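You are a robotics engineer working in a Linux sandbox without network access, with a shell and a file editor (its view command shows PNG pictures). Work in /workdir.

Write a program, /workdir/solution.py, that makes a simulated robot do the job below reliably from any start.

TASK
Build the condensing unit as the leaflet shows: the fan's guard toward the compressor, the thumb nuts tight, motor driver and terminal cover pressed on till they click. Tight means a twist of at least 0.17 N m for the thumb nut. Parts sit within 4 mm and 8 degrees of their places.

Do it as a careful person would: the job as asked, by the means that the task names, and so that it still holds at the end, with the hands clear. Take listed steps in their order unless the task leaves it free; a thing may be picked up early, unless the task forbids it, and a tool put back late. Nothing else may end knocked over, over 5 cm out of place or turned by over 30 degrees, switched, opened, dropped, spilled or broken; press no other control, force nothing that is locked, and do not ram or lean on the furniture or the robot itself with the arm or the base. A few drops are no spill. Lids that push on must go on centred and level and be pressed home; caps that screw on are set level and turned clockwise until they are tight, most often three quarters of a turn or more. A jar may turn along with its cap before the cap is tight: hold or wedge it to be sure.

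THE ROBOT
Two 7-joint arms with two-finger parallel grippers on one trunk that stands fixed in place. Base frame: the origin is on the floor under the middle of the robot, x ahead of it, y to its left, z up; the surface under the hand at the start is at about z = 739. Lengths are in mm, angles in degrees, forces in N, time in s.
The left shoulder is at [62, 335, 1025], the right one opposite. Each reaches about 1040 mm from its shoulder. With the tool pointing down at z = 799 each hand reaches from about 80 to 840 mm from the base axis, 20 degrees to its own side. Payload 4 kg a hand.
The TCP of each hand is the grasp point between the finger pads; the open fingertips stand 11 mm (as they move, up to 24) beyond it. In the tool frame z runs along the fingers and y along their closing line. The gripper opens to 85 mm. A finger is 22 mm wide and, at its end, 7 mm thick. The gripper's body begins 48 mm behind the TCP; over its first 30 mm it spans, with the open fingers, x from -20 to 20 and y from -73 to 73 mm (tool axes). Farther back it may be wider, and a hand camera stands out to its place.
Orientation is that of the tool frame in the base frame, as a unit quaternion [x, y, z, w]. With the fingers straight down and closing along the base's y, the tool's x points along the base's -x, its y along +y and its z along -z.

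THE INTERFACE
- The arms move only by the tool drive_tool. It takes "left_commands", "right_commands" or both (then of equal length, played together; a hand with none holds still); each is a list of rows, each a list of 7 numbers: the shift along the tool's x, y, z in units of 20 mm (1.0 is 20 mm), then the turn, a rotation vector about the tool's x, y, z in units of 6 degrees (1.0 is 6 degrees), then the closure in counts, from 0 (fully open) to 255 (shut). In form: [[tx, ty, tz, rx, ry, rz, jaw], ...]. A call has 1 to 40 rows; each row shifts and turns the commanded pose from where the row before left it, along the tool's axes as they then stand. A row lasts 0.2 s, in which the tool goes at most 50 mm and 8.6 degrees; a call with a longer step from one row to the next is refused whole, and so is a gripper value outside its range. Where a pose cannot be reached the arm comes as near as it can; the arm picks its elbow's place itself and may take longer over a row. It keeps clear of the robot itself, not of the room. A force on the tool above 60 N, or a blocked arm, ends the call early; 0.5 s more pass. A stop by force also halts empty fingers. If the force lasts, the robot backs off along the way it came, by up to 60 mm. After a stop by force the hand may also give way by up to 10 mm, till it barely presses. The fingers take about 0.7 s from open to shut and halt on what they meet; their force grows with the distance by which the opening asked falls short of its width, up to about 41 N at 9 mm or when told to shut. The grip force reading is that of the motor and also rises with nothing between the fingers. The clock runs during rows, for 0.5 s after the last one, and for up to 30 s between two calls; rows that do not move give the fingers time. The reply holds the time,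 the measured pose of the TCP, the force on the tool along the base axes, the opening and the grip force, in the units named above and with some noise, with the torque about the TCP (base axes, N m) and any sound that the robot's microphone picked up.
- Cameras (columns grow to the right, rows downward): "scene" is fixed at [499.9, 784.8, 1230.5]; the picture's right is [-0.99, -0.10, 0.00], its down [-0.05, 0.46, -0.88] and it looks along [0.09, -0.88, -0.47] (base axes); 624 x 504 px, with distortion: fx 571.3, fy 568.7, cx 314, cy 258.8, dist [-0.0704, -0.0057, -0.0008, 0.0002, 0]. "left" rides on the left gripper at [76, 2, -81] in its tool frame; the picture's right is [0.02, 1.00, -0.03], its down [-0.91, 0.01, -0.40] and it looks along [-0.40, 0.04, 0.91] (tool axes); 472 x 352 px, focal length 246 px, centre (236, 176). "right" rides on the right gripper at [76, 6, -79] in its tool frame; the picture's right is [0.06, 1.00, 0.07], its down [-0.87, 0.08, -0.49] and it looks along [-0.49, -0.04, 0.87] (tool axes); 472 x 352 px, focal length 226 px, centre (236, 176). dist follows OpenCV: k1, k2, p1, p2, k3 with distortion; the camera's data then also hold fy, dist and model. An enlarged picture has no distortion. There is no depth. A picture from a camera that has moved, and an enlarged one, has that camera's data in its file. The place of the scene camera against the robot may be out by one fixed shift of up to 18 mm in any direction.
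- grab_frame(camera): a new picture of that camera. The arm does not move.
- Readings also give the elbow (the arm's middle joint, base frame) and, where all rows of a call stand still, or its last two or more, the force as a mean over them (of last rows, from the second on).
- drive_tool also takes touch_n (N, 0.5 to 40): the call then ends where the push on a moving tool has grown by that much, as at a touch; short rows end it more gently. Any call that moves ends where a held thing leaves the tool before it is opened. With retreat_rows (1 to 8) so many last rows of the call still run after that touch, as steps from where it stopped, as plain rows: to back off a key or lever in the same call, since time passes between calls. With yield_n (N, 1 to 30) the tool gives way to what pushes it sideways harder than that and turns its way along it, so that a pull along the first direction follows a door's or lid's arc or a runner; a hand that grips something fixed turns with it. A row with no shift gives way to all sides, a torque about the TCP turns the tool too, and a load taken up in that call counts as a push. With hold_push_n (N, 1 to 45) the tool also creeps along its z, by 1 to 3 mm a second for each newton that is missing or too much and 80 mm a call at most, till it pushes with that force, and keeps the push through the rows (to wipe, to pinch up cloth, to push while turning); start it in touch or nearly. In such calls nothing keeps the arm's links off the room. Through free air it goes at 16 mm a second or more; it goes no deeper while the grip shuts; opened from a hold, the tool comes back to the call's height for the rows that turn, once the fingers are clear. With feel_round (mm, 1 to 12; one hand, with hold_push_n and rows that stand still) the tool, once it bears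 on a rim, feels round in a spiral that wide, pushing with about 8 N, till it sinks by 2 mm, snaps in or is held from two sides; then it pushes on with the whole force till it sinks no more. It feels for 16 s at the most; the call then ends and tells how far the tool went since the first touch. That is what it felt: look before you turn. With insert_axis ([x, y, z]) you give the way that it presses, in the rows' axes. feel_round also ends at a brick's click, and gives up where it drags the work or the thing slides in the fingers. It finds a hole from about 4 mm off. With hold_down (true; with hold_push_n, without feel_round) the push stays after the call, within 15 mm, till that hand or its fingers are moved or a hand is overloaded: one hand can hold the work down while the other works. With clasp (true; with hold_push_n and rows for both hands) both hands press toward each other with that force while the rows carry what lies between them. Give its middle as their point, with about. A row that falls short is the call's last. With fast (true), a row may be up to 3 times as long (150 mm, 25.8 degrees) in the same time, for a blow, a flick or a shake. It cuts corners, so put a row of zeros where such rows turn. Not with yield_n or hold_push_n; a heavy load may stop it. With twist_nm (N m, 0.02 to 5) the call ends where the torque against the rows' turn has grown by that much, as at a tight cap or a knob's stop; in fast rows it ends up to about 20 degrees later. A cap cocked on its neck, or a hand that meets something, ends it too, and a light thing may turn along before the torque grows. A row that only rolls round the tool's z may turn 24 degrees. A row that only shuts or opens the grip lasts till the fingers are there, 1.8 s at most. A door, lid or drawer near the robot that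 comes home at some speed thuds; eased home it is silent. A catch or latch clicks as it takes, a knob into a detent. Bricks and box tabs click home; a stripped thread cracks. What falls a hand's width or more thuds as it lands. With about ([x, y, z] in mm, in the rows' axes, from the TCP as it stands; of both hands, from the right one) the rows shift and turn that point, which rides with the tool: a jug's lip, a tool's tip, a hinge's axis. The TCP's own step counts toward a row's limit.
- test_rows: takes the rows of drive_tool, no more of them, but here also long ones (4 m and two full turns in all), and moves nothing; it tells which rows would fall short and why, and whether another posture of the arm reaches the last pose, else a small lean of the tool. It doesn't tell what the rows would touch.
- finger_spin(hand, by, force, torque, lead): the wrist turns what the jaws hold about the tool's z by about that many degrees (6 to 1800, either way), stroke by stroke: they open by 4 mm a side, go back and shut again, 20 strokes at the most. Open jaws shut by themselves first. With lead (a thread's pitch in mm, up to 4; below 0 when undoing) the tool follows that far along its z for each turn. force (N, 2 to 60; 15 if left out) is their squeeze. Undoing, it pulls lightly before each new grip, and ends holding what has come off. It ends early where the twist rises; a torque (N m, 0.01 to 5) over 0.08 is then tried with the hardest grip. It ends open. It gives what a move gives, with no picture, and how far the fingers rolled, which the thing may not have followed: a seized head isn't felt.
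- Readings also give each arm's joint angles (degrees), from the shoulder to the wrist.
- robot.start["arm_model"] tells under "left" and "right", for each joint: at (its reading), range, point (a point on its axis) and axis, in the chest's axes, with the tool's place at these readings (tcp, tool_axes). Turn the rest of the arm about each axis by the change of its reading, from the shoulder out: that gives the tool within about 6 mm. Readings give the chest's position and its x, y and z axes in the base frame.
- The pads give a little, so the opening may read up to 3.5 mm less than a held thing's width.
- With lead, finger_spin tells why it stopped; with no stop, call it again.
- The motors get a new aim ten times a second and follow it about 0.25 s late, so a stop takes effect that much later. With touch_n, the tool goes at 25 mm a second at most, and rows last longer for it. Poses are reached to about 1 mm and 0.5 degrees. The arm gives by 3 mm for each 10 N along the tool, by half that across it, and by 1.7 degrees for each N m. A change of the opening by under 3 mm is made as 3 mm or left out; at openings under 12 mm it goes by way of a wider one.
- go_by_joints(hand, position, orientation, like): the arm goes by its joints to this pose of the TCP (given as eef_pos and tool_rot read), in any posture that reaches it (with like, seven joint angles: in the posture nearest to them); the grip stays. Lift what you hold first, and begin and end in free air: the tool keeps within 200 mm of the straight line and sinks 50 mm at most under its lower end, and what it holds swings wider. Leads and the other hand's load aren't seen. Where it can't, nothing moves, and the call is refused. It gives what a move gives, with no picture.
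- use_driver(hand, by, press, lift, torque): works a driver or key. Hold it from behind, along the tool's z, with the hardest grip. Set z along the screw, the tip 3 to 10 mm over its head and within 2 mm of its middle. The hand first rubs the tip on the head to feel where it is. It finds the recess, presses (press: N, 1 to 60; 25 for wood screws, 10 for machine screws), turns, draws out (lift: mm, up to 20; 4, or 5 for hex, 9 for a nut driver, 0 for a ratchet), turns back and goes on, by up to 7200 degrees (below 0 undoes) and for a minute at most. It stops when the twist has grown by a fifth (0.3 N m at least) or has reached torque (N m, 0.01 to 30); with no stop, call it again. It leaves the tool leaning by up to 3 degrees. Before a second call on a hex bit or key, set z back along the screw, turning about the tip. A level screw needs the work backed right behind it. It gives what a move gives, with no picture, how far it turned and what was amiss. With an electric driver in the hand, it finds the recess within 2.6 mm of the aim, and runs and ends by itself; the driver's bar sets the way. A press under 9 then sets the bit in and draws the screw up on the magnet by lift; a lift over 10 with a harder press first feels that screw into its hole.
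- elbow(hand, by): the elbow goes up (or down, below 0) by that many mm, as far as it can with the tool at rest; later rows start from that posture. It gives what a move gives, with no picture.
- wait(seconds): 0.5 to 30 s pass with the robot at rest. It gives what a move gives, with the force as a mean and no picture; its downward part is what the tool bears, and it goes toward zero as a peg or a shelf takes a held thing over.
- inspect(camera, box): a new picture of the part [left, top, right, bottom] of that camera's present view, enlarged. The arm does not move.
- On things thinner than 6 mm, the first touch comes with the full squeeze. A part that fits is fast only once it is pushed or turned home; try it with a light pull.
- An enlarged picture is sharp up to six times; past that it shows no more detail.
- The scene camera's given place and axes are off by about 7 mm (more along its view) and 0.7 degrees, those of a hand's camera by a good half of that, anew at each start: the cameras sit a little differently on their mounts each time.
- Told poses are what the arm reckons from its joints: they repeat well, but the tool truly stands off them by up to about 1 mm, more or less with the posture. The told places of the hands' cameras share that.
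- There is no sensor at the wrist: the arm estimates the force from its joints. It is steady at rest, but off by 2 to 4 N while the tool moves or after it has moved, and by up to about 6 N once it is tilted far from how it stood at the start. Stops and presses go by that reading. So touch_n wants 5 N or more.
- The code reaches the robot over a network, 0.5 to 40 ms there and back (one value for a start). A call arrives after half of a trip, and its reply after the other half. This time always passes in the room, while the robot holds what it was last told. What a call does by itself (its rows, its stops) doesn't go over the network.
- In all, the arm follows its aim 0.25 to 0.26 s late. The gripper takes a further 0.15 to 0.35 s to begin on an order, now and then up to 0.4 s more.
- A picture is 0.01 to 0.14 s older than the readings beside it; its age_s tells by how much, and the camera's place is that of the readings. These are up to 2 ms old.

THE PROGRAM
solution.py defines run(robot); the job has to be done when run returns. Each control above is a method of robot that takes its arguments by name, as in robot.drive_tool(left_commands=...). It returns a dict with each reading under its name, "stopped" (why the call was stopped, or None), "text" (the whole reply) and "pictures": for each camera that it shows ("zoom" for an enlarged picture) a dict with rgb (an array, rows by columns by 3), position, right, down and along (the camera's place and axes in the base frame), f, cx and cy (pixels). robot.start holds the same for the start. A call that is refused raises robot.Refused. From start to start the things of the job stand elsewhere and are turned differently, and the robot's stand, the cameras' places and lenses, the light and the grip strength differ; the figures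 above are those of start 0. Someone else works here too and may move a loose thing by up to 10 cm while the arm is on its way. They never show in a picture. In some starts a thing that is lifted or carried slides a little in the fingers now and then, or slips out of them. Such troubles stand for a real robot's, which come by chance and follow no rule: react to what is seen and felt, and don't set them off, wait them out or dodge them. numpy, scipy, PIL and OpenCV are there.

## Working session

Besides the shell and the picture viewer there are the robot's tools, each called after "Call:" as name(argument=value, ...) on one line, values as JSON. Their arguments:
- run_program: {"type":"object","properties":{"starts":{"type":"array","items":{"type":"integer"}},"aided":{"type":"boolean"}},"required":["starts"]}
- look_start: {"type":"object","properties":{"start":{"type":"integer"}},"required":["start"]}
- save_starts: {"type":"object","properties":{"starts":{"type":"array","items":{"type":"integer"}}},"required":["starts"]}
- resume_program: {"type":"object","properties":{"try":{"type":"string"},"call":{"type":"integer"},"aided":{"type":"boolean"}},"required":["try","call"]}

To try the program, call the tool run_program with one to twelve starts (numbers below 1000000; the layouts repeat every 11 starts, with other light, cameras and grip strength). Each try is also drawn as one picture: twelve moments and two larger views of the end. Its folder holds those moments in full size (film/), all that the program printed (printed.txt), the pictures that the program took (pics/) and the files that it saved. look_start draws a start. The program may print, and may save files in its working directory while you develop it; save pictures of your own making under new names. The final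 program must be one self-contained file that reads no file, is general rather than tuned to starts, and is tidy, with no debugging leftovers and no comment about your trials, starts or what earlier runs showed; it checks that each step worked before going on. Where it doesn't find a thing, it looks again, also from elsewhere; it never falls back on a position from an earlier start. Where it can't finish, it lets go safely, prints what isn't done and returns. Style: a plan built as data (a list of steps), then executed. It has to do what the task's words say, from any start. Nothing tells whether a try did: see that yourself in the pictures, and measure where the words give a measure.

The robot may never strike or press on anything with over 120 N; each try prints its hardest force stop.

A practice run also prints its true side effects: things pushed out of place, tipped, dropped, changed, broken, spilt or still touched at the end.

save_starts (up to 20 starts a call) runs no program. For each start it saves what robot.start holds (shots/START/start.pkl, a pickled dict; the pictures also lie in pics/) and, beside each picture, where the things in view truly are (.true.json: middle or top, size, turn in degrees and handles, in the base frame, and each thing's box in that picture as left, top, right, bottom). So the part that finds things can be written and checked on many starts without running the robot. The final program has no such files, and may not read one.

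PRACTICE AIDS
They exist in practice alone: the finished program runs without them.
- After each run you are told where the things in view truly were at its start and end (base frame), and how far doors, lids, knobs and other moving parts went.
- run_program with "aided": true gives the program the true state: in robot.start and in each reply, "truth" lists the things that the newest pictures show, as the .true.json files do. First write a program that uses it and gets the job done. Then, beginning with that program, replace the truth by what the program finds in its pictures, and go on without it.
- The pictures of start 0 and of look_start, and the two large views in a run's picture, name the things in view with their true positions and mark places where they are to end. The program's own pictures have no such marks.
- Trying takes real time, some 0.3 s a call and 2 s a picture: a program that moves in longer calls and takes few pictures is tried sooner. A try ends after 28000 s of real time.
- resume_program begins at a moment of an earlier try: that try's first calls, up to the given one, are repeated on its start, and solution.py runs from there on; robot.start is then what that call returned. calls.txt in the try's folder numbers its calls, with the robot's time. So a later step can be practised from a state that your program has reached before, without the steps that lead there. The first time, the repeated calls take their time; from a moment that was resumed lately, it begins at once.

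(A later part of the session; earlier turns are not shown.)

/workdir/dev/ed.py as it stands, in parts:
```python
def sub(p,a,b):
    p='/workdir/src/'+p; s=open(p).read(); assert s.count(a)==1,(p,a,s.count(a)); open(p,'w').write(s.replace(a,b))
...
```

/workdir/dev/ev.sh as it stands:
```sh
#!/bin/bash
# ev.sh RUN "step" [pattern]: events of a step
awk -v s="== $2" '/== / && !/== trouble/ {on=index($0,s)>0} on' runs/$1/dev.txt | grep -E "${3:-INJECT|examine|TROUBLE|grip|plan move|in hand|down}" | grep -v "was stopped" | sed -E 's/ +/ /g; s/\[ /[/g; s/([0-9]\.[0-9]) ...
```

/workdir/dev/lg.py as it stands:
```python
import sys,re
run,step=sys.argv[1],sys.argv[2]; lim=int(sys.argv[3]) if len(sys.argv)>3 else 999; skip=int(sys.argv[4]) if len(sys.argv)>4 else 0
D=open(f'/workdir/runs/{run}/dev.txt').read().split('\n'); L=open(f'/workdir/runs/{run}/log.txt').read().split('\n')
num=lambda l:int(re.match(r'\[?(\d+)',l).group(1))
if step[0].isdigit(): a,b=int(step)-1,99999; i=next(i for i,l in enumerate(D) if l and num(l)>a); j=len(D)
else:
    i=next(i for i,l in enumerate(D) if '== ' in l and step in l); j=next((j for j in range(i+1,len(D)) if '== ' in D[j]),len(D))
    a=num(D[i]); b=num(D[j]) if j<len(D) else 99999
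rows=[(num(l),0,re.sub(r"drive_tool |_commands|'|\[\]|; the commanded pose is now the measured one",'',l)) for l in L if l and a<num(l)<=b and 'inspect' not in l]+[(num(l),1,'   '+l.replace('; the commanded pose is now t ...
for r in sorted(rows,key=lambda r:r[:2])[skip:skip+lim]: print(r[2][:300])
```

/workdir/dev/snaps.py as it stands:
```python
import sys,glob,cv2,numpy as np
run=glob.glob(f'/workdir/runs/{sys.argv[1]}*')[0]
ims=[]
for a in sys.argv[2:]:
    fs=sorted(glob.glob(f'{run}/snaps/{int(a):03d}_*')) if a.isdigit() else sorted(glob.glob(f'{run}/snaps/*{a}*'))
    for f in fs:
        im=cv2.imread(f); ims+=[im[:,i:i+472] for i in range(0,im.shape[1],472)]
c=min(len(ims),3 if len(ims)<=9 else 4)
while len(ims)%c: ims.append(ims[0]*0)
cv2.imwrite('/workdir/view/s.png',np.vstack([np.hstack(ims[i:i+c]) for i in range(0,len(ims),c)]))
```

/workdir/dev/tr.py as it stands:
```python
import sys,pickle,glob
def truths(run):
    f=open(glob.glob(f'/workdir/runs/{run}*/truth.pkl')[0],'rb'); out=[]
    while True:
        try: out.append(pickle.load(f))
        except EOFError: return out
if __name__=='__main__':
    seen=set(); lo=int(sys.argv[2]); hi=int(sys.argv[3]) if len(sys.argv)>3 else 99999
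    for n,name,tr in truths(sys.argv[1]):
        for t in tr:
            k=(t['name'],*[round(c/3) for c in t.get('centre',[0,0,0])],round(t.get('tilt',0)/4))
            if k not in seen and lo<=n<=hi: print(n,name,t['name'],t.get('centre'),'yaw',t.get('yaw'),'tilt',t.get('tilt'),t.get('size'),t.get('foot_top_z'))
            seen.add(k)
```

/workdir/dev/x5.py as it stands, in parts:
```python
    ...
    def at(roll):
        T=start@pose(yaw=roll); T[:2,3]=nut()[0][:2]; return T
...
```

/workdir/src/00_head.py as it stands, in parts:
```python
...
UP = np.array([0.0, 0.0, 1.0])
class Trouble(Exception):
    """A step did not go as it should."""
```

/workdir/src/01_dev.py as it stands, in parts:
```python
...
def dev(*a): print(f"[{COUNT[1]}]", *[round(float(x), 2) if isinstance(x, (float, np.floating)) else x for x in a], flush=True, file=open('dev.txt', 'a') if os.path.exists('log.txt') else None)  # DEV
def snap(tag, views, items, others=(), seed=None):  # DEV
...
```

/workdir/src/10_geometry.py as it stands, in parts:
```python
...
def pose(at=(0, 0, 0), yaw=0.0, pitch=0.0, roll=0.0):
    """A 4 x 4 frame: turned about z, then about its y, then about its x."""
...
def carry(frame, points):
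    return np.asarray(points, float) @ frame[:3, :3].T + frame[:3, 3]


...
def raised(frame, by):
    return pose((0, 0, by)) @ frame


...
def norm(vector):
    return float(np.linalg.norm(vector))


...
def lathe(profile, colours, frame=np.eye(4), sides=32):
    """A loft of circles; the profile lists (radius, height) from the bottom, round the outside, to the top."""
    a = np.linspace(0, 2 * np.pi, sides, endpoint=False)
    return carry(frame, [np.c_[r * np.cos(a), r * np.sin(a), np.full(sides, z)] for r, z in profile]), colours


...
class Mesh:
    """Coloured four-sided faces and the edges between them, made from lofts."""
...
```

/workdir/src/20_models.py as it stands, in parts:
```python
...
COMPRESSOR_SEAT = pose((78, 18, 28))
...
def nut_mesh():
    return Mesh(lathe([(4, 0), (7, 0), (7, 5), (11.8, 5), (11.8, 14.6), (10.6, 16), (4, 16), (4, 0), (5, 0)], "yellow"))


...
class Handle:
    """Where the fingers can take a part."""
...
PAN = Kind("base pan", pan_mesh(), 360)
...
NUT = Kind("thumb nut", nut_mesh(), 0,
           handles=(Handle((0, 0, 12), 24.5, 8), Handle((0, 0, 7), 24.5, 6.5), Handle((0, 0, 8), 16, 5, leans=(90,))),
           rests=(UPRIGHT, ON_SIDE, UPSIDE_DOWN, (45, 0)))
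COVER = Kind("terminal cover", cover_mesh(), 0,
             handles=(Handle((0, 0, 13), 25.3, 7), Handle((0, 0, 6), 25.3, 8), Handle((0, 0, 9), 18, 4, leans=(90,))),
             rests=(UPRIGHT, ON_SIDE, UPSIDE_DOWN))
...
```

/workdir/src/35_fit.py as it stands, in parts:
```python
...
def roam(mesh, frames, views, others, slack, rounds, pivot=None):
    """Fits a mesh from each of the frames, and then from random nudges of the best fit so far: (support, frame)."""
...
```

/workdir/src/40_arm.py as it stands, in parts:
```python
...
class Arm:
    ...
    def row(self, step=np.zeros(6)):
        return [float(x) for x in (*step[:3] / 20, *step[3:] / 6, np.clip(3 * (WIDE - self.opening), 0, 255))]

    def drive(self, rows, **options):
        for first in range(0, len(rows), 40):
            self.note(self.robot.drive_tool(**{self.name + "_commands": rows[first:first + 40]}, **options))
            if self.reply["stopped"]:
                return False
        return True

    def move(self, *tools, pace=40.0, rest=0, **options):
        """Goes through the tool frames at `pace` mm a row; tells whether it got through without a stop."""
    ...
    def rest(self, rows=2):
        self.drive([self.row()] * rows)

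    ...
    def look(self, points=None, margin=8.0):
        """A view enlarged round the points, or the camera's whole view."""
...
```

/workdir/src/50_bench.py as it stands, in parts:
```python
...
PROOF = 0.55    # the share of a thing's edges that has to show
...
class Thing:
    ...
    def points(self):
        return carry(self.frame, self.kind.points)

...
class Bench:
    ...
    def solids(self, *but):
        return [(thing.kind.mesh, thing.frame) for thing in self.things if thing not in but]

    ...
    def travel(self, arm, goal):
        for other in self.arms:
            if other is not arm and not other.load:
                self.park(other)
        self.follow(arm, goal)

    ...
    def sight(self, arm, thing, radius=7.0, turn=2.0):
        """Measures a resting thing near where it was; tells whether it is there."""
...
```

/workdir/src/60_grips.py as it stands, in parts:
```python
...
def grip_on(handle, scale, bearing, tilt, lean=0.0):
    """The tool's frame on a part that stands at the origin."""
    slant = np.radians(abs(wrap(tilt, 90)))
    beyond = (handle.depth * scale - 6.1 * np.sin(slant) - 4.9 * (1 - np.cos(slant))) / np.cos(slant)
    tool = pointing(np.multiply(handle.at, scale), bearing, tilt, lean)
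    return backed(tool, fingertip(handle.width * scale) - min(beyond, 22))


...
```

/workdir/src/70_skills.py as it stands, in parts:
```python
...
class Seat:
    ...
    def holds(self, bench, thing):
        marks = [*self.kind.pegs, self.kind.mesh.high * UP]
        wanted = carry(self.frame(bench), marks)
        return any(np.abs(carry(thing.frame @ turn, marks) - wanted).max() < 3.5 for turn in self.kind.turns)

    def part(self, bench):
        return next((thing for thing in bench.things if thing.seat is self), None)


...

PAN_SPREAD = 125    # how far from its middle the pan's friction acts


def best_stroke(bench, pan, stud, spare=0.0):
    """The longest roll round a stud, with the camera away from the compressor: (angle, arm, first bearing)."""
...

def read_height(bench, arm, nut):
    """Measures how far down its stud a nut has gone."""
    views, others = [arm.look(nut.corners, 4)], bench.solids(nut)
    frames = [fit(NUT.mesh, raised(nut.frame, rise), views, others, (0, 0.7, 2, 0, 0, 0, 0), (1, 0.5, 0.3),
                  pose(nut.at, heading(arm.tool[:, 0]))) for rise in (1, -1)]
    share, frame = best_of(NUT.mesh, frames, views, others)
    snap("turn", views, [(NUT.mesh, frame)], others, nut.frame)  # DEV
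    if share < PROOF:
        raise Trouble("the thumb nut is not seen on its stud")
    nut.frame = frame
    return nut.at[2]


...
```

```bash
cd /workdir && cat dev/ed.py && python3 - <<'E'
exec(open('/workdir/dev/ed.py').read())
s=open('/workdir/src/70_skills.py').read()
s=s[:s.index('def read_height')]+'''def sight_nut(bench, arm, nut, holds):
    """Measures a nut on its stud, with the open hand round it in each of the holds."""
    views = []
    for hold in holds:
        if not arm.move(pose(nut.at) @ hold, pace=10, rest=2):
            raise Trouble("the hand was stopped at the thumb nut")
        views.append(arm.look(nut.corners, 4))
    frames = [raised(nut.frame, rise) for rise in (2, 0, -2)]
    share, frame = roam(NUT.mesh, frames, views, bench.solids(nut), (2, 2, 2, 0, 0, 0), 3)
    snap("turn", views, [(NUT.mesh, frame)], bench.solids(nut), nut.frame)  # DEV
    dev("  nut", frame[:3, 3] - nut.at, share, truly(bench, frame))  # DEV
    if share < PROOF:
        raise Trouble("the thumb nut is not seen on its stud")
    nut.frame = frame


def tighten(bench, seat):
    """Turns a nut down stroke by stroke, until it is on its foot and the hardest grip only slips round it."""
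    nut, pan, stud = seat.part(bench), bench.first(PAN), seat.points[0][1][:2]
    foot = carry(pan.frame @ COMPRESSOR_SEAT, (0, 0, 4))[2]
    angle, arm, bearing = best_stroke(bench, pan.frame, stud)
    if angle < 20:
        raise Trouble("the thumb nut is out of reach")
    width, third = NUT.handles[0].width * bench.scale, np.r_[0, 0, 0, 0, 0, angle / 3]
    arm.opening = width - 12
    stroke = [arm.row(), *[arm.row(third)] * 3]
    arm.opening = width + 8
    stroke += [arm.row(), *[arm.row(-third)] * 3]
    first, last = (grip_on(NUT.handles[0], bench.scale, way, 0) for way in (bearing, bearing - angle))
    bench.travel(arm, pose(nut.at + 30 * UP) @ last)
    if not bench.sight(arm, nut):
        raise Trouble("the thumb nut is not on its stud")
    heights, two_turns = [], int(np.ceil(720 / (STROKES * angle)))
    for _ in range(40):
        sight_nut(bench, arm, nut, (last, first))
        heights.append(nut.at[2] - foot)
        dev("  tighten", arm.name, angle, heights[-1])  # DEV
        if len(heights) > two_turns and heights[-1 - two_turns] - 0.8 < heights[-1] < 2.5:
            nut.fast = True
            arm.move(raised(arm.tool, 30), pace=15)
            return
        arm.move(pose(nut.at) @ first)
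        if not arm.drive((stroke * STROKES)[:-3], twist_nm=1.2):
            if "torque" not in arm.reply["stopped"]:
                heights.pop()
            arm.rest()
    raise Trouble("the thumb nut does not come tight")
'''
s=s.replace('''PAN_SPREAD = 125    # how far from its middle the pan's friction acts
''','''PAN_SPREAD = 125    # how far from its middle the pan's friction acts
STROKES = 5         # between two looks at a nut
''')
open('/workdir/src/70_skills.py','w').write(s)
open('/workdir/src/01_dev.py','a').write('''def truly(bench, frame):  # DEV
    t = min(getattr(bench.arms[0].robot, 'truth', None) or [dict(centre=(0, 0, 0))], key=lambda t: norm(t.get('centre', (0, 0, 0)) - carry(frame, (0, 0, 8))))  # DEV
    return [t.get(k) for k in ('centre', 'yaw', 'tilt')]  # DEV
''')
E
cat > dev/upto.py <<'E'
PLAN = PLAN[:12]
E
python3 dev/lg.py 023_start0 420 40 | cut -c1-220
```

```text
def sub(p,a,b):
    p='/workdir/src/'+p; s=open(p).read(); assert s.count(a)==1,(p,a,s.count(a)); open(p,'w').write(s.replace(a,b))
def between(p,a,b,new):
    p='/workdir/src/'+p; s=open(p).read(); i=s.index(a); j=s.index(b,i+1) if b else len(s); open(p,'w').write(s[:i]+new+s[j:])
421 {right: 15} 1013.2 [490.1, -200.5, 1039.9] [-0.2, 1.6, -2.7] [-0.15, -0.01, -0.33] 85.2 0.1 [-67.4, 12.3, -93.3, 121.3, 38.5, 24.8, -35.0] 
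   [422]   colour thumb nut [ 625.   -345.    751.01] 0.88
423 {right: 18} 1017.8 [523.6, -236.2, 977.4] [-1.1, 2.2, -2.0] [-0.74, -0.32, -0.33] 85.2 0.2 [-1.4, 24.6, -48.8, 118.1, 77.0, 61.7, -86.6] 
425 {right: 23} 1023.0 [520.8, -341.9, 999.8] [0.0, 2.0, 0.5] [-0.34, 0.23, -0.4] 85.2 0.0 [-56.5, 10.2, -61.4, 124.5, 42.8, 16.1, -40.9] 
427 {right: 23} 1028.2 [517.0, -447.5, 977.9] [-0.7, 1.3, -1.3] [-0.21, -0.03, -0.32] 85.2 0.1 [-90.3, 46.7, -84.0, 117.6, 36.2, 24.7, -15.2] 
   [428]   work out thumb nut 0.84 0.84 0.84 -1.43 177.47
   [428] examine thumb nut [ 625.   -345.    751.01] -> thumb nut [ 627.54 -346.47  747.87] tilt 177.47 bottom 0.0 support 0.84
   [428] == set thumb nut 2 1048
   [428] plan move 1.13 (array([ 620.  , -367.52,  751.01]), 90)
   [428] grip thumb nut ('right', 1, -40, 48, 0.0, 2.6, 4.6)
429 {right: 40} 1044.5 [592.3, -369.1, 821.6] [-2.3, 0.5, -0.2] [-0.1, -0.21, -0.4] 85.2 0.1 [-51.7, 50.2, -45.3, 117.0, -14.9, -1.8, -109.7] 
430 {right: 2} 1045.5 [592.3, -369.2, 821.9] [-2.3, 0.6, -0.3] [-0.1, -0.22, -0.41] 85.2 0.0 [-51.7, 50.1, -45.2, 117.0, -14.9, -1.8, -109.7] 
   [431] sight thumb nut [ 624.83 -347.56  755.21] 179.45 moved [ 3.03 -1.13  0.3  -0.44  0.58  0.31] support 0.78
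432 {right: 3} 1047.2 [597.2, -364.1, 785.0] [-2.9, 0.3, -0.9] [0.06, -0.33, -0.33] 39.2 0.1 [-49.5, 55.4, -43.4, 115.6, -14.3, -4.4, -108.2] 
433 {right: 1, touch_n: 8} 1048.8 [612.1, -355.1, 767.0] [-2.5, -0.6, -1.2] [0.31, -0.25, -0.31] 39.2 0.0 [-47.1, 58.6, -42.8, 114.0, -14.5, -7.2, -107.9] 
434 {right: 2} 1050.3 [612.1, -355.4, 768.1] [-2.1, -0.6, 0.5] [0.32, -0.18, -0.2] 11.6 0.2 [-46.7, 58.2, -42.6, 114.2, -14.6, -7.6, -107.9] 
   [434] gripped -11.42 0.2 [-1.05 -0.2  -0.98  0.34 -0.2  -0.25] [-2.1 -0.6  0.5]
435 {right: 2} 1051.6 [612.1, -355.2, 767.4] [-2.0, -0.6, -2.2] [0.29, -0.13, -0.24] 21.6 0.1 [-46.7, 58.4, -42.6, 114.2, -14.5, -7.7, -107.9] 
436 {right: 7} 1053.6 [588.0, -369.9, 826.9] [-1.2, 0.1, -1.1] [-0.09, -0.03, -0.41] 21.6 0.1 [-52.1, 48.9, -45.3, 117.2, -16.8, -0.7, -108.5] 
   [436] TROUBLE the fingers did not get hold of the thumb nut
   [436] == trouble 1066
437 {right: 40} 1062.1 [521.9, -292.1, 1006.8] [-1.0, -0.5, -1.9] [-0.18, -0.16, 0.01] 85.2 0.1 [-37.0, 18.9, -60.9, 107.4, 39.7, 48.6, -54.6] 
438 {right: 13} 1065.2 [573.8, -160.7, 1040.0] [-0.6, -0.4, -2.2] [0.2, 0.06, -0.04] 85.2 0.1 [-32.0, 23.2, -67.2, 107.2, 51.8, 33.6, -45.2] 
   [439] sight base pan [ 686.7  -122.02  739.92] -90.78 moved [ 0.07 -0.29 -0.   -0.    0.    0.  ] support 0.78
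440 {right: 23} 1071.0 [497.2, -503.1, 1040.0] [-0.4, 1.9, -2.4] [-0.5, -0.08, -0.39] 85.2 0.1 [-92.4, 12.5, -80.1, 118.0, 37.2, 25.4, -33.8] 
   [441] sight thumb nut [ 606.51 -547.08  739.92] 0.67 moved [-0.24  0.17 -0.   -0.    0.    0.17] support 0.88
   [442] sight motor driver [ 706.93 -522.55  739.92] 155.07 moved [ 0.39 -0.06  0.    0.   -0.   -0.05] support 0.93
443 {right: 15} 1075.1 [509.7, -343.9, 1040.0] [-0.3, 0.1, -1.6] [-0.09, -0.04, -0.32] 85.2 0.1 [-85.7, 10.6, -91.8, 121.0, 34.4, 24.3, -31.6] 
   [444] sight thumb nut [ 629.8  -344.31  755.13] 179.38 moved [-4.94  3.3  -0.18  0.46 -0.9   0.07] support 0.6
   [445] sight terminal cover [ 498.26 -304.4   739.92] 0.16 moved [ 0.34 -0.32  0.   -0.    0.    0.03] support 0.89
   [445] == set thumb nut 2 1083
   [445] plan move 0.74 (array([ 640.  , -367.52,  751.01]), 90)
   [445] grip thumb nut ('right', 1, -40, 48, 0.0, 2.6, 4.5)
446 {right: 40} 1084.8 [541.8, -341.5, 842.6] [-1.3, 0.8, -2.3] [-0.01, -0.06, -0.2] 85.2 0.0 [-51.2, 42.7, -45.4, 118.3, -2.9, 10.7, -117.6] 
447 {right: 8} 1086.9 [591.2, -366.1, 820.6] [-1.8, 0.7, -1.9] [0.02, -0.16, -0.26] 85.2 0.0 [-50.9, 49.8, -44.6, 117.4, -6.4, -2.4, -118.7] 
   [448] sight thumb nut [ 629.79 -344.4   754.9 ] 178.6 moved [-0.   -0.09  0.23  0.15  1.23  0.77] support 0.72
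449 {right: 3} 1088.7 [603.2, -359.7, 786.1] [-0.7, 1.2, -0.7] [-0.25, -0.07, -0.35] 39.6 0.0 [-46.8, 54.1, -41.5, 115.6, -7.1, -5.5, -118.1] 
450 {right: 1, touch_n: 8} 1090.2 [617.1, -352.0, 766.7] [-1.1, -0.2, -0.4] [0.11, -0.07, -0.27] 39.6 0.0 [-44.1, 57.1, -40.1, 113.4, -7.4, -7.0, -117.7] 
451 {right: 2} 1091.7 [617.1, -352.4, 767.5] [-0.5, 0.2, 1.4] [-0.1, 0.0, -0.33] 10.8 0.2 [-43.7, 56.7, -39.8, 113.6, -7.6, -7.5, -117.7] 
   [451] gripped -12.22 0.2 [-0.64 -0.67 -0.75  0.3   0.03 -0.31] [-0.5  0.2  1.4]
```

```bash
cd /workdir && python3 dev/tr.py 023_start0 400 480 | grep nut | cut -c1-120; python3 dev/snaps.py 023_start0 _428_ _431_ _444_ _448_
```

```text
434 drive_tool thumb nut [632.0, -343.0, 746.0] yaw 106.0 tilt 180 [22.0, 22.0, 15.0] [739.0, 754.0]
451 drive_tool thumb nut [640.0, -341.0, 746.0] yaw 86.0 tilt 180 [22.0, 22.0, 15.0] [739.0, 754.0]
474 drive_tool thumb nut [645.0, -338.0, 746.0] yaw 92.0 tilt 180 [22.0, 22.0, 15.0] [739.0, 754.0]
```

View /workdir/view/s.png

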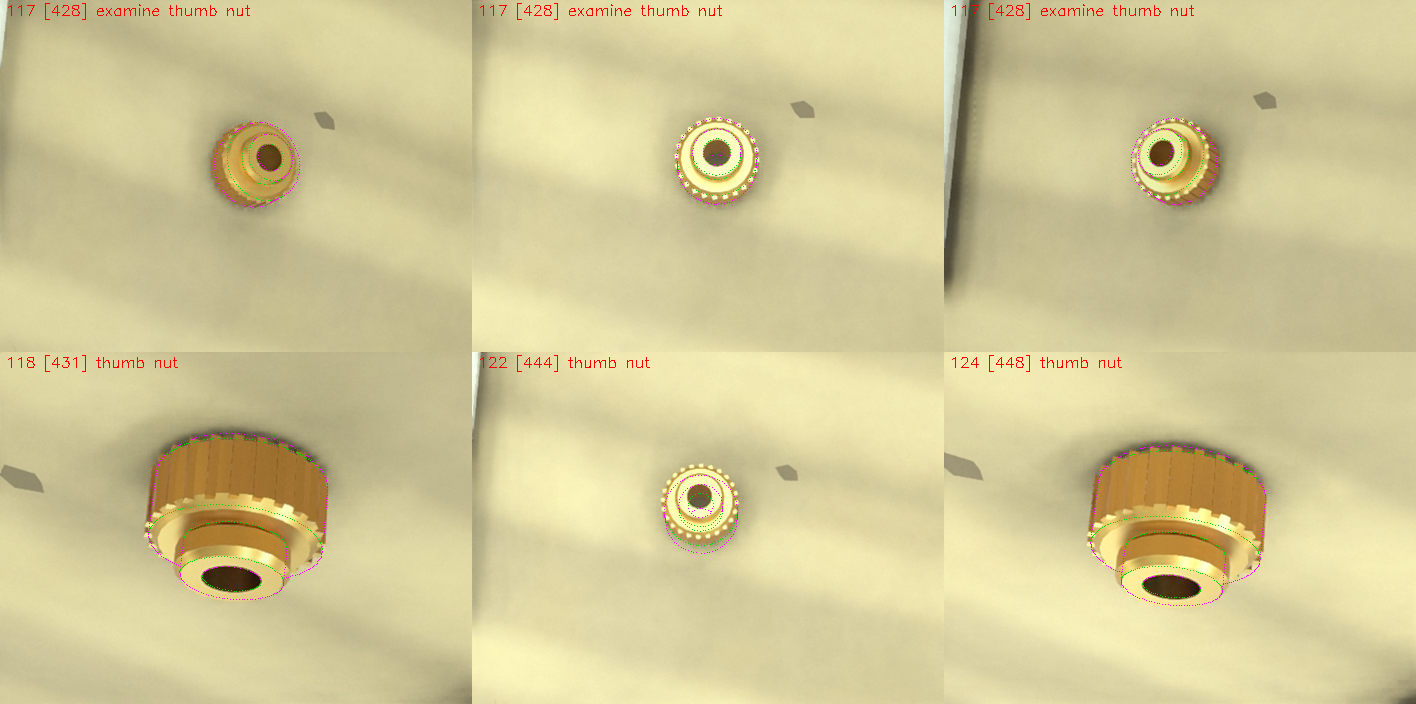

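```bash
cd /workdir && python3 - <<'E'
exec(open('/workdir/dev/ed.py').read())
sub('20_models.py','''    return Mesh(lathe([(4, 0), (7, 0), (7, 5), (11.8, 5), (11.8, 14.6), (10.6, 16), (4, 16), (4, 0), (5, 0)], "yellow"))''','''    return Mesh(lathe([(4, 0), (6.9, 0), (7.9, 1), (7.9, 5), (10.6, 5), (11.8, 6.2), (11.8, 14.6), (10.6, 16), (4, 16),
                       (4, 0), (5, 0)], "yellow"))''')
sub('20_models.py','Handle((0, 0, 7), 24.5, 6.5)','Handle((0, 0, 4), 24.5, 9.5)')
sub('20_models.py','Handle((0, 0, 6), 25.3, 8)','Handle((0, 0, 5), 25.3, 10)')
E
grep -E "==|TROUBLE|INJECT|examine" runs/023_start7/dev.txt | grep -v "was stopped\|== trouble" | sed -E 's/ +/ /g' | cut -c1-150 | awk '!/examine/ || $NF>0.6' | sed -n 12,80p
```

```text
[218] examine mount [ 638.28 -201.55 794.15] -> mount [ 651.99 -212.06 754.7 ] tilt 0.0 bottom 0.0 support 0.89
[218] == set mount 3 450
[233] == bring the studs within reach 483
[244] == set the compressor 525
[248] TROUBLE the compressor is not where it was
[261] == set the compressor 572
[271] INJECTED DROP compressor [ 832.66 -119.75 846.42]
[289] examine compressor [ 832.66 -119.75 846.42] -> compressor [ 828.49 -124.67 807.2 ] tilt 0.0 bottom 0.0 support 0.78
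[289] == set the compressor 706
[307] == set thumb nut 1 788
[320] INJECTED DROP thumb nut [466.5 185.1 843.17]
[365] examine thumb nut [675. 425. 758.78] -> thumb nut [720.1 440.44 763.26] tilt 21.21 bottom 6.43 support 0.72
[365] == set thumb nut 1 1008
[380] == set thumb nut 2 1042
[389] INJECTED DROP thumb nut [633.13 -31.54 888.67]
[429] examine thumb nut [630. -35. 757.5] -> thumb nut [628.77 -35.95 767.56] tilt 0.0 bottom 12.86 support 0.85
[429] == set thumb nut 2 1202
[466] examine thumb nut [635. -80. 754.7] -> thumb nut [633.49 -79.01 755.24] tilt 177.22 bottom 0.0 support 0.78
[466] == set thumb nut 2 1310
[514] == set thumb nut 3 1420
[514] TROUBLE the hands can't move the thumb nut as it lies
[523] == set thumb nut 3 1458
[523] TROUBLE the hands can't move the thumb nut as it lies
[532] == set thumb nut 3 1491
[532] TROUBLE the hands can't move the thumb nut as it lies
[541] == set thumb nut 3 1513
[541] TROUBLE the hands can't move the thumb nut as it lies
[552] == set the motor driver 1537
[562] INJECTED DROP motor driver [570.43 2.15 901.01]
[596] examine motor driver [585. -15. 772.92] -> motor driver [608.58 -10.09 773.19] tilt 90.88 bottom 12.86 support 0.88
[596] == set the motor driver 1817
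[645] == press the motor driver home 1952
[652] == set the terminal cover 1967
[661] INJECTED DROP terminal cover [ 686.94 -112.08 870.75]
[694] examine terminal cover [590. -60. 755.78] -> terminal cover [590.57 -57.2 755.78] tilt 0.0 bottom 0.0 support 0.83
[694] == set the terminal cover 2094
[741] TROUBLE the terminal cover does not go into its seat
[764] examine terminal cover [ 620. -120. 755.78] -> terminal cover [ 621.22 -118.95 755.78] tilt 0.0 bottom 0.0 support 0.82
[764] == set the terminal cover 2301
[808] TROUBLE the terminal cover does not go into its seat
[831] examine terminal cover [ 620. -120. 755.78] -> terminal cover [ 621.19 -119.44 755.78] tilt 0.0 bottom 0.0 support 0.83
[831] == set the terminal cover 2472
[875] TROUBLE the terminal cover does not go into its seat
[898] examine terminal cover [ 620. -120. 755.78] -> terminal cover [ 621.37 -119.97 755.78] tilt 0.0 bottom 0.0 support 0.83
[898] == press the terminal cover home 2639
```

```bash
cd /workdir && python3 dev/tr.py 023_start7 244 900 | grep -E "nut|cover|small comp" | cut -c1-110 | awk '{k=$1; if ($0 ~ /inspect/ || NR%3==0) print}' | head -40; python3 dev/lg.py 023_start7 466 22 | cut -c1-200;  python3 dev/snaps.py 023_start7 _248_ _365_ _694_ | head; ls runs/023_start7/snaps | grep -E "_(69[5-9]|70[0-9]|71[0-2])_"
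```

```text
271 drive_tool small compressor [827.0, -124.0, 806.0] yaw -62.0 tilt 0 [124.0, 139.0, 122.0] [745.0, 868.0]
298 drive_tool small compressor [828.0, -125.0, 845.0] yaw -63.0 tilt 0 [124.0, 139.0, 122.0] [784.0, 906.0]
303 drive_tool small compressor [657.0, 27.0, 861.0] yaw -97.0 tilt 0 [124.0, 139.0, 122.0] [800.0, 923.0]
317 drive_tool thumb nut [717.0, -79.0, 779.0] yaw -119.0 tilt 0 [25.0, 25.0, 17.0] [771.0, 788.0]
321 drive_tool thumb nut [-75.0, -1228.0, 24.0] yaw 12.0 tilt 94 [25.0, 25.0, 17.0] [7.0, 41.0]
   [466]   work out thumb nut 0.78 0.78 0.78 -2.67 177.22
   [466] examine thumb nut [635.  -80.  754.7] -> thumb nut [633.49 -79.01 755.24] tilt 177.22 bottom 0.0 support 0.78
   [466] == set thumb nut 2 1310
   [466] plan move 0.94 (array([ 612.58, -115.71,  758.78]), 90)
   [466] grip thumb nut ('right', 1, 45, -42, -0.0, 4.1, 2.8)
467 {right: 40} 1375.4 [658.0, -119.6, 823.4] [-2.8, -1.5, 2.4] [-0.12, -0.55, -0.29] 85.3 0.0 [-9.2, 87.5, -79.8, 27.9, 35.6, 97.1, 100.7] 
468 {right: 2} 1376.3 [658.1, -119.6, 823.9] [-2.9, -1.7, 2.4] [-0.1, -0.56, -0.33] 85.3 0.0 [-9.2, 87.5, -79.8, 28.0, 35.6, 97.1, 100.7] 
   [469] sight thumb nut [632.7  -78.91 764.15] 166.68 moved [ 0.49 -0.41 -0.34  0.54  1.65 -0.7 ] support 0.8
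470 {right: 3} 1378.0 [651.4, -108.2, 789.1] [-2.3, -2.1, 1.4] [-0.01, -0.39, -0.24] 42.8 0.0 [-7.2, 90.6, -78.5, 25.7, 35.4, 97.0, 102.1] 
471 {right: 1, touch_n: 8} 1379.5 [641.2, -93.1, 771.6] [-3.1, -1.8, 1.6] [-0.09, -0.55, -0.4] 42.8 0.0 [-8.2, 92.0, -80.4, 31.0, 37.6, 93.0, 99.8] 
472 {right: 2} 1381.0 [641.3, -92.0, 771.8] [-3.4, -1.9, 1.3] [-0.09, -0.59, -0.42] 25.6 37.1 [-8.5, 91.8, -80.4, 31.9, 37.8, 92.3, 99.6] 
   [472] gripped -0.65 37.1 [ 0.21  0.22  0.4  -0.22 -0.23 -0.24] [-3.4 -1.9  1.3]
473 {right: 5} 1382.5 [641.6, -92.6, 797.0] [-3.6, -1.7, -0.2] [0.15, -0.55, -0.57] 25.6 36.5 [-7.9, 89.9, -80.4, 30.7, 36.7, 94.7, 98.9] 
   [474] in hand thumb nut [ 0.32 -0.49  0.09  0.   -0.07 -0.63] support 0.72 slid [-1.05 -0.7   2.26 -4.28  4.7   1.68] 0.82
475 {right: 40} 1394.6 [604.2, -107.7, 801.7] [-0.4, 0.4, -0.2] [-0.21, -0.03, 0.02] 25.6 36.6 [18.8, 64.1, -45.5, 93.0, 95.4, 82.9, 44.7] 
476 {right: 3} 1395.7 [604.4, -108.0, 799.6] [0.1, 0.3, 0.5] [-0.3, 0.01, -0.03] 25.6 37.1 [18.8, 64.3, -45.3, 93.0, 95.5, 82.8, 44.5] 
   [477] in hand thumb nut [ 0.11  0.22 -0.02  0.04 -1.69  0.61] support 0.81  [ 0.85  0.18 -0.75  0.57 -2.88  1.55] 0.84
478 {right: 1} 1396.9 [604.7, -108.0, 800.2] [-0.6, 0.3, -1.2] [-0.32, -0.06, -0.06] 25.6 36.7 [17.4, 63.6, -46.4, 93.3, 94.8, 81.2, 46.8] 
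479 {right: 8, touch_n: 7} 1399.0 [605.4, -109.1, 774.1] [-1.3, 0.2, 4.5] [-0.33, -0.24, -0.07] 25.6 37.1 [18.5, 66.3, -44.3, 92.9, 96.6, 80.4, 44.6] 
   [479]   down  [ 0.46 -0.12  0.25] [-1.3  0.2  4.5]
480 {right: 2} 1400.7 [605.2, -109.0, 774.0] [-0.1, 0.0, -0.4] [-0.27, -0.18, -0.05] 35.3 0.0 [18.6, 66.3, -44.2, 92.9, 96.6, 80.4, 44.5] 
481 {right: 7} 1402.7 [579.1, -91.1, 828.1] [0.4, -0.2, -1.5] [-0.36, -0.2, -0.06] 35.3 0.0 [20.0, 60.6, -47.8, 94.0, 90.7, 84.0, 46.9] 
179_699_terminal_cover.png
180_704_held_terminal_cover.png
181_706_held_terminal_cover.png
182_707_compressor.png
183_712_held_terminal_cover.png
```

View /workdir/view/s.png

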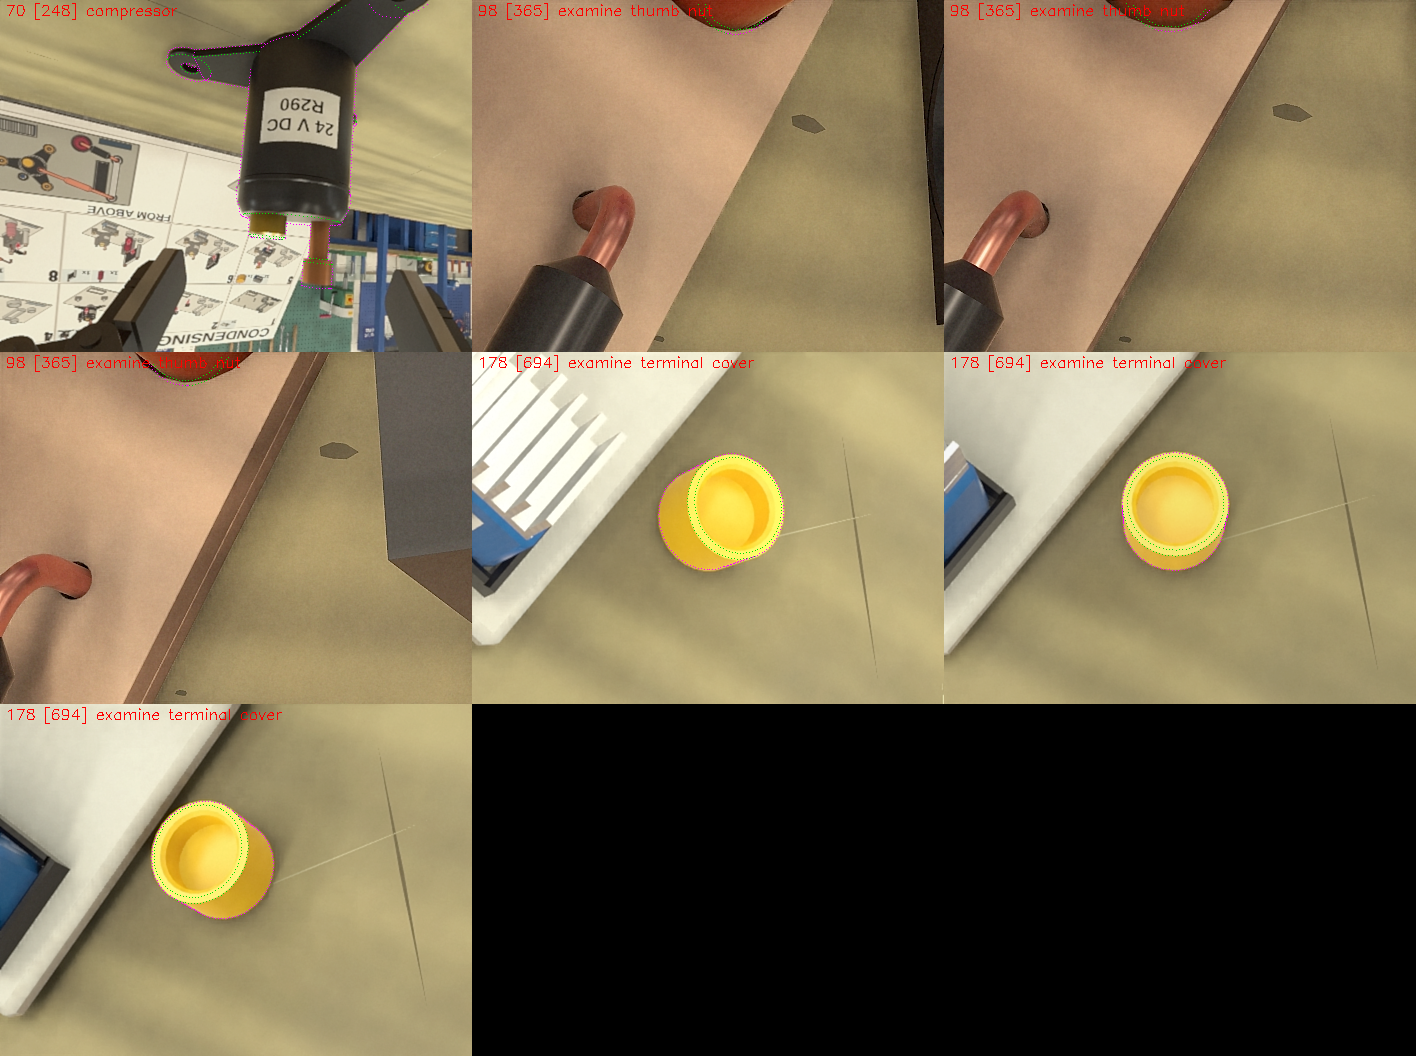

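```bash
cd /workdir && python3 dev/lg.py 023_start7 307 16 | cut -c1-170 | grep -v "in hand\|gripped"; echo; for r in "023_start9|set the liquid" "023_start9|set the discharge" "023_start2|set the discharge" "023_start3|set the liquid" "023_start3|set the discharge"; do echo "## $r"; W=135 dev/ev.sh ${r%|*} "${r#*|}" "INJECT|examine.*support 0.[6-9]|TROUBLE|\] grip |down"; done
```

```text
   [307] sight compressor [658.07  45.26 776.13] -96.33 moved [-0.14 -0.26 -0.   -0.   -0.    0.24] support 0.67
   [307] == set thumb nut 1 788
   [307] grip thumb nut ('left', 0, -42, -42, 0.0, 9.7, 5.4)
308 {right: 40} 814.9 [316.8, -373.6, 990.5] [-0.3, 0.4, -1.4] [-0.05, -0.11, -0.06] 68.8 0.1 [-45.4, 15.4, -60.7, 111.5, 23.0, 78.5, 22.2] 
309 {right: 23} 820.0 [390.4, -459.9, 1026.3] [-1.2, -0.4, -0.8] [0.01, -0.28, -0.11] 68.8 0.1 [-58.5, 12.4, -44.6, 100.3, 9.2, 71.3, -8.3] 
310 go_by_joints {hand: right, position: [390.0, -460.0, 1024.8], like: [-21.501434324047896, 8.070857320406768, -0.0, 101.84723991172478, 5.769128915046813e-15, 70.08190
311 {left: 40} 831.2 [468.3, 165.4, 898.0] [2.4, -1.4, -0.5] [0.34, 0.29, 0.14] 85.0 0.1 [33.5, 37.5, -6.3, 89.2, 27.0, 72.9, 40.8] 
312 {left: 24} 836.5 [677.9, -100.0, 827.8] [1.9, -2.2, 1.3] [0.25, 0.33, 0.25] 85.0 0.2 [48.5, 70.2, -7.0, 40.9, 52.3, 70.1, 80.4] 
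   [313] sight thumb nut [715.33 -79.19 746.13] -0.1 moved [-0.61 -1.17 -0.   -0.    0.    0.02] support 0.82
314 {left: 3} 838.3 [689.4, -94.4, 792.8] [0.5, -2.3, 2.4] [0.26, 0.31, 0.11] 42.8 0.0 [47.6, 73.7, -6.5, 39.2, 52.4, 68.0, 79.9] 
315 {left: 1, touch_n: 8} 839.8 [703.9, -85.6, 773.3] [2.0, -2.7, 0.5] [0.35, 0.21, 0.18] 42.8 0.1 [46.5, 76.3, -6.1, 37.0, 52.6, 67.1, 80.7] 
316 {left: 2} 841.1 [703.9, -85.6, 773.4] [2.1, -2.8, 0.9] [0.35, 0.23, 0.2] 26.6 36.6 [46.5, 76.3, -6.1, 36.9, 52.6, 67.1, 80.7] 
317 {left: 5} 842.6 [704.0, -86.1, 798.6] [0.4, -1.0, -1.2] [0.21, 0.01, 0.1] 26.6 37.0 [46.5, 74.3, -6.4, 36.8, 52.1, 68.7, 82.4] 
319 {left: 38} 851.3 [478.6, 179.8, 862.0] [0.1, 0.5, -2.0] [0.05, 0.26, -0.03] 38.5 0.1 [21.8, 61.6, 1.7, 53.9, 1.2, 107.1, 4.6] 

## 023_start9|set the liquid
[682] grip liquid pipe ('left', 0, 0, 0, 0.0, 0.5, 0.1)
[691] INJECTED DROP liquid pipe [449.1 399.3 957.8]
[703] examine liquid pipe [449.1 399.3 957.8] -> liquid pipe [446.6 397.9 893.6] tilt 0.0 bottom 132.0 support 0.88
## 023_start9|set the discharge
[703] grip discharge pipe ('left', 0, 0, 0, 0.0, 0.6, 0.2)
[713] INJECTED DROP discharge pipe [423.3 710.0 874.6]
[733] examine discharge pipe [425. 630. 748.0] -> discharge pipe [427.5 628.8 748.4] tilt 91.5 bottom 0.0 support 0.92
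[733] grip discharge pipe ('left', 1, -10, -57, -0.0, 1.5, 0.1)
[740] TROUBLE the discharge pipe has slipped
[766] examine discharge pipe [400. 620. 748.0] -> discharge pipe [397.5 618.0 750.5 ] tilt 91.0 bottom 0.0 support 0.92
[766] grip discharge pipe ('left', 1, -29, -75, -0.0, 5.7, 0.1)
[779] grip discharge pipe ('right', 0, 0, 45, 0.7, 0.1, 12.8)
[796] down [0.5 0.1 0.4] [-0.2 0.7 2.8]
[813] examine discharge pipe [580. 160. 760.6] -> discharge pipe [581.7 159.5 760.6] tilt 0.0 bottom 0.0 support 0.97
[813] grip discharge pipe ('left', 0, 0, 0, 0.0, 0.5, 0.2)
[826] down [0.1 -0.2 0.2] [0.8 -0.3 5.8]
## 023_start2|set the discharge
[849] grip discharge pipe ('left', 0, 23, 23, 0.4, 10.1, 2.9)
[858] INJECTED DROP discharge pipe [658.9 370.6 793.2]
[867] examine discharge pipe [658.9 370.7 793.2] -> discharge pipe [660.3 387.7 757.2] tilt 82.4 bottom 14.6 support 0.87
[867] grip discharge pipe ('left', 1, -10, 27, 0.0, 1.4, 0.3)
[878] grip discharge pipe ('right', 0, 48, 18, 0.0, 0.1, 1.2)
[894] down stopped in row 5 (right hand): the force on the tool changed [0.3 -0.0 10.8 ] [-0.6 0.6 -0.2]
[895] down stopped in row 4 (right hand): the force on the tool changed [1.3 0.3 10.8 ] [0. 1.1 -1.1]
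[901] down stopped in row 5 (right hand): the force on the tool changed [0.5 -0.3 10.7] [-0.2 1.9 -1.1]
[902] down stopped in row 4 (right hand): the force on the tool changed [0.3 -0.4 10.8] [0.7 2. -1.1]
[908] down stopped in row 4 (right hand): the force on the tool changed [0.1 0.1 10.7] [0.9 -0.4 1.1]
[909] down stopped in row 4 (right hand): the force on the tool changed [-0.0 -0.3 10.7] [0. 0.4 2.2]
[915] down stopped in row 5 (right hand): the force on the tool changed [0.7 -0.1 10.6 ] [-0.3 -0.8 0.5]
[916] down stopped in row 4 (right hand): the force on the tool changed [0.3 0.0 10.7 ] [0.1 -1.2 -0.9]
[922] down stopped in row 5 (right hand): the force on the tool changed [0.8 -0.2 10.5] [-1. -0.1 2.6]
[923] down stopped in row 4 (right hand): the force on the tool changed [0.7 0.0 10.4] [-1.7 -0.2 2.4]
[929] down stopped in row 5 (right hand): the force on the tool changed [0.2 -0.7 10.3] [-1.4 0.2 0.2]
[930] down stopped in row 4 (right hand): the force on the tool changed [-0.1 -0.2 4.3] [-1.7 -0.8 0.2]
[931] TROUBLE the discharge pipe does not go into its seat
[935] down [1.2 0.1 2.0] [-1.3 0.4 6. ]
[936] down [1.5 0.2 1.2] [-2.1 0.2 14.7]
[956] examine discharge pipe [580. -280. 756.5] -> discharge pipe [581.6 -279.2 756.5] tilt 0.0 bottom 0.0 support 0.96
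[956] grip discharge pipe ('right', 0, 18, 18, 0.0, 2.0, 1.2)
[969] down stopped in row 6 (right hand): the force on the tool changed [-0.3 0.6 8.5] [-0.3 0. -0.3]
[970] down [0.6 0.5 4.4] [-1.4 0. 8.4]
[976] down stopped in row 5 (right hand): the force on the tool changed [0.1 1.1 4.2] [-0.4 -1. 0.8]
[977] down [-0.0 0.8 4.1] [-1.4 -0.7 8.2]
[983] down stopped in row 6 (right hand): the force on the tool changed [0.7 0.1 9.1 ] [0.7 0.5 0.8]
[984] down stopped in row 4 (right hand): the force on the tool changed [0.5 1.2 9.5 ] [1. 0.4 -0.2]
[990] down stopped in row 6 (right hand): the force on the tool changed [0.3 0.2 8.9] [-0.2 1. -0.1]
[991] down [-0.0 -0.7 0.1] [-2.6 -2.6 3.5]
## 023_start3|set the liquid
[794] grip liquid pipe ('left', 0, 0, 0, 0.0, 0.9, 0.7)
[803] INJECTED DROP liquid pipe [614.6 425. 816.6]
[826] examine liquid pipe [590. 335. 756.3] -> liquid pipe [591.1 334.0 755.2] tilt 83.2 bottom 0.0 support 0.79
[826] grip liquid pipe ('left', 1, 1, 39, 0.0, 0.7, 8.9)
[837] grip liquid pipe ('right', 0, 50, 24, 0.0, 0.2, 1.7)
[850] TROUBLE the receiver is not where it was
[854] down stopped in row 10 (right hand): the force on the tool change [0.7 0.1 3.3] [1.1 1.1 1. ]
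[855] down [0.5 0.3 1.0] [1.3 2. 5.4]
[870] examine liquid pipe [620. -120. 767.0] -> liquid pipe [621.0 -119.5 767.0] tilt 0.0 bottom 0.0 support 0.96
[870] grip liquid pipe ('right', 0, 18, 18, 0.0, 1.5, 1.9)
[881] TROUBLE the receiver is not where it was
[885] down stopped in row 10 (right hand): the force on the tool change [0.2 -0.1 0.7] [0.8 0.1 2.2]
[900] examine liquid pipe [620. -120. 767.0] -> liquid pipe [620.9 -120.1 767.0] tilt 0.0 bottom 0.0 support 0.93
[900] grip liquid pipe ('left', 0, 6, 6, 0.0, 0.5, 1.1)
[915] down [0.0 -0.6 0.4] [-0.9 0.7 4.2]
## 023_start3|set the discharge
[918] grip discharge pipe ('left', 0, 0, 0, 0.0, 1.0, 1.1)
[927] INJECTED DROP discharge pipe [702.3 257.2 917.6]
[970] examine discharge pipe [675. 290. 754.4] -> discharge pipe [659.3 321.6 758.4] tilt 80.3 bottom 0.0 support 0.7
[970] grip discharge pipe ('left', 21, -15, -24, 0.0, 2.4, 2.5)
[982] down [-6.4 -1.3 35.4] [-0.4 -0.3 1. ]
[983] down [-7.2 -0.9 34.9] [0. 0.1 0.7]
[986] TROUBLE the discharge pipe did not stay where it was set down
[1021] examine discharge pipe [540. -40. 766.0] -> discharge pipe [526.4 -25.8 754.5] tilt 89.6 bottom 0.0 support 0.71
[1021] grip discharge pipe ('right', 1, 1, 45, 0.0, 0.1, 0.7)
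[1032] grip discharge pipe ('left', 0, 45, 0, 0.0, 0.0, 1.1)
[1049] down [0.4 -0.4 -1.2] [-0.4 -0.4 4.8]
```

```bash
cd /workdir && grep -E "gauge|calib" runs/023_start2/dev.txt; python3 dev/lg.py 023_start2 888 22 | cut -c1-190 | grep "\] \(in hand\|sight\)"; python3 dev/lg.py 023_start2 963 40 | cut -c1-190 | grep "\] \(in hand\|sight\)"; python3 dev/snaps.py 023_start2 _890_ _891_ _892_ _965_ _966_ _967_; for r in runs/021_start*; do awk '/== /{s=$0; sub(/.*== /,"",s); sub(/ [0-9]+$/,"",s)} /  down/{n[s]++} END{for(k in n) if(n[k]>2) printf "%s:%d; ",k,n[k]; print ""}' $r/dev.txt; done
```

```text
[16] calibration left 0.95 [ 0.75 -1.63  7.55  0.32  0.28  0.06]
[29] calibration right 0.89 [-3.55  0.89 -4.06  0.15  0.32 -0.01]
[35] gauge right [ 0.05  0.05 -0.  ] [763.6  -47.54 735.48] 97.87
[41] gauge left [ 0.16 -0.15  0.  ] [764.44 -46.98 735.55] 97.94
   [890] in hand discharge pipe [ 0.2   0.2   0.01 -0.1  -1.44  0.12] support 0.88  [-0.18  0.22  0.89  2.62 -3.43  0.63] 0.91
   [891] sight condenser [718.33 110.18 747.26] -112.28 moved [ 0.78  0.43  0.    0.    0.   -0.41] support 0.9
   [892] sight compressor [651.73 -53.7  762.93] -110.27 moved [-7.13  2.38 -0.   -0.    0.    1.78] support 0.58
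   [897] in hand discharge pipe [ 0.36 -0.05  0.02 -0.01  0.01  0.04] support 0.96  [ 0.11  0.17  0.71 -2.97 -0.57 -0.75] 0.96
   [898] sight condenser [718.33 110.24 747.26] -112.16 moved [-0.06 -0.02 -0.    0.    0.    0.12] support 0.94
   [899] sight compressor [651.83 -53.93 762.93] -110.46 moved [ 0.18  0.17 -0.   -0.    0.   -0.19] support 0.67
   [904] in hand discharge pipe [-0.09  0.05  0.03 -0.15 -0.16  0.  ] support 0.95  [-0.61  0.07  0.85 -0.16 -0.22 -0.01] 0.95
   [905] sight condenser [718.59 110.3  747.26] -112.04 moved [-0.15  0.22 -0.    0.    0.    0.12] support 0.94
   [963] in hand discharge pipe [-0.05  0.15  0.   -0.02  0.25  0.06] support 0.94  [0.   0.18 0.11 0.15 0.05 0.11] 0.94
   [965] in hand discharge pipe [-0.05 -0.05 -0.    0.02 -0.16  0.09] support 0.94  [-0.14 -0.05  0.32  0.06 -0.31  0.11] 0.94
   [966] sight condenser [718.64 109.64 747.26] -112.05 moved [ 0.75  0.32  0.    0.    0.   -0.11] support 0.89
   [967] sight compressor [651.53 -54.04 762.93] -110.63 moved [ 0.63 -0.03 -0.   -0.    0.   -0.31] support 0.71
   [972] in hand discharge pipe [-0.09 -0.02 -0.01 -0.01 -1.87 -0.12] support 0.9  [ 0.12 -0.02 -0.05  0.03 -2.59 -0.1 ] 0.93
   [973] sight condenser [718.7  109.7  747.26] -111.75 moved [-0.08  0.03 -0.    0.    0.    0.29] support 0.93
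   [974] sight compressor [651.63 -54.03 762.93] -110.68 moved [-0.04  0.09  0.   -0.   -0.   -0.05] support 0.62
   [979] in hand discharge pipe [-0.15  0.23 -0.    0.02 -1.75 -0.09] support 0.88  [-0.41  0.26  1.5   0.1  -1.75 -0.08] 0.9
   [980] sight condenser [718.6  109.87 747.26] -112.13 moved [-0.12 -0.16 -0.   -0.    0.   -0.38] support 0.89
   [981] sight compressor [651.52 -54.14 762.93] -110.6 moved [ 0.14 -0.07  0.   -0.    0.    0.08] support 0.66
   [986] in hand discharge pipe [ 0.31 -0.09 -0.01 -0.04  0.15  0.07] support 0.89  [ 0.5  -0.13 -0.95 -0.02 -0.02  0.09] 0.9
   [987] sight condenser [718.68 109.82 747.26] -112.0 moved [ 0.02  0.09 -0.   -0.    0.    0.13] support 0.91
   [988] sight compressor [651.34 -54.19 762.93] -110.91 moved [ 0.11 -0.15  0.   -0.   -0.   -0.31] support 0.69
   [994] sight discharge pipe [716.68  20.57 864.74] -129.48 moved [ 2.95 -0.16  0.   -0.    0.    0.43] support 0.84
set the discharge pipe:24; 


set the discharge pipe:6; 


set the motor driver:3; set the terminal cover:8; 


set the discharge pipe:5; 
```

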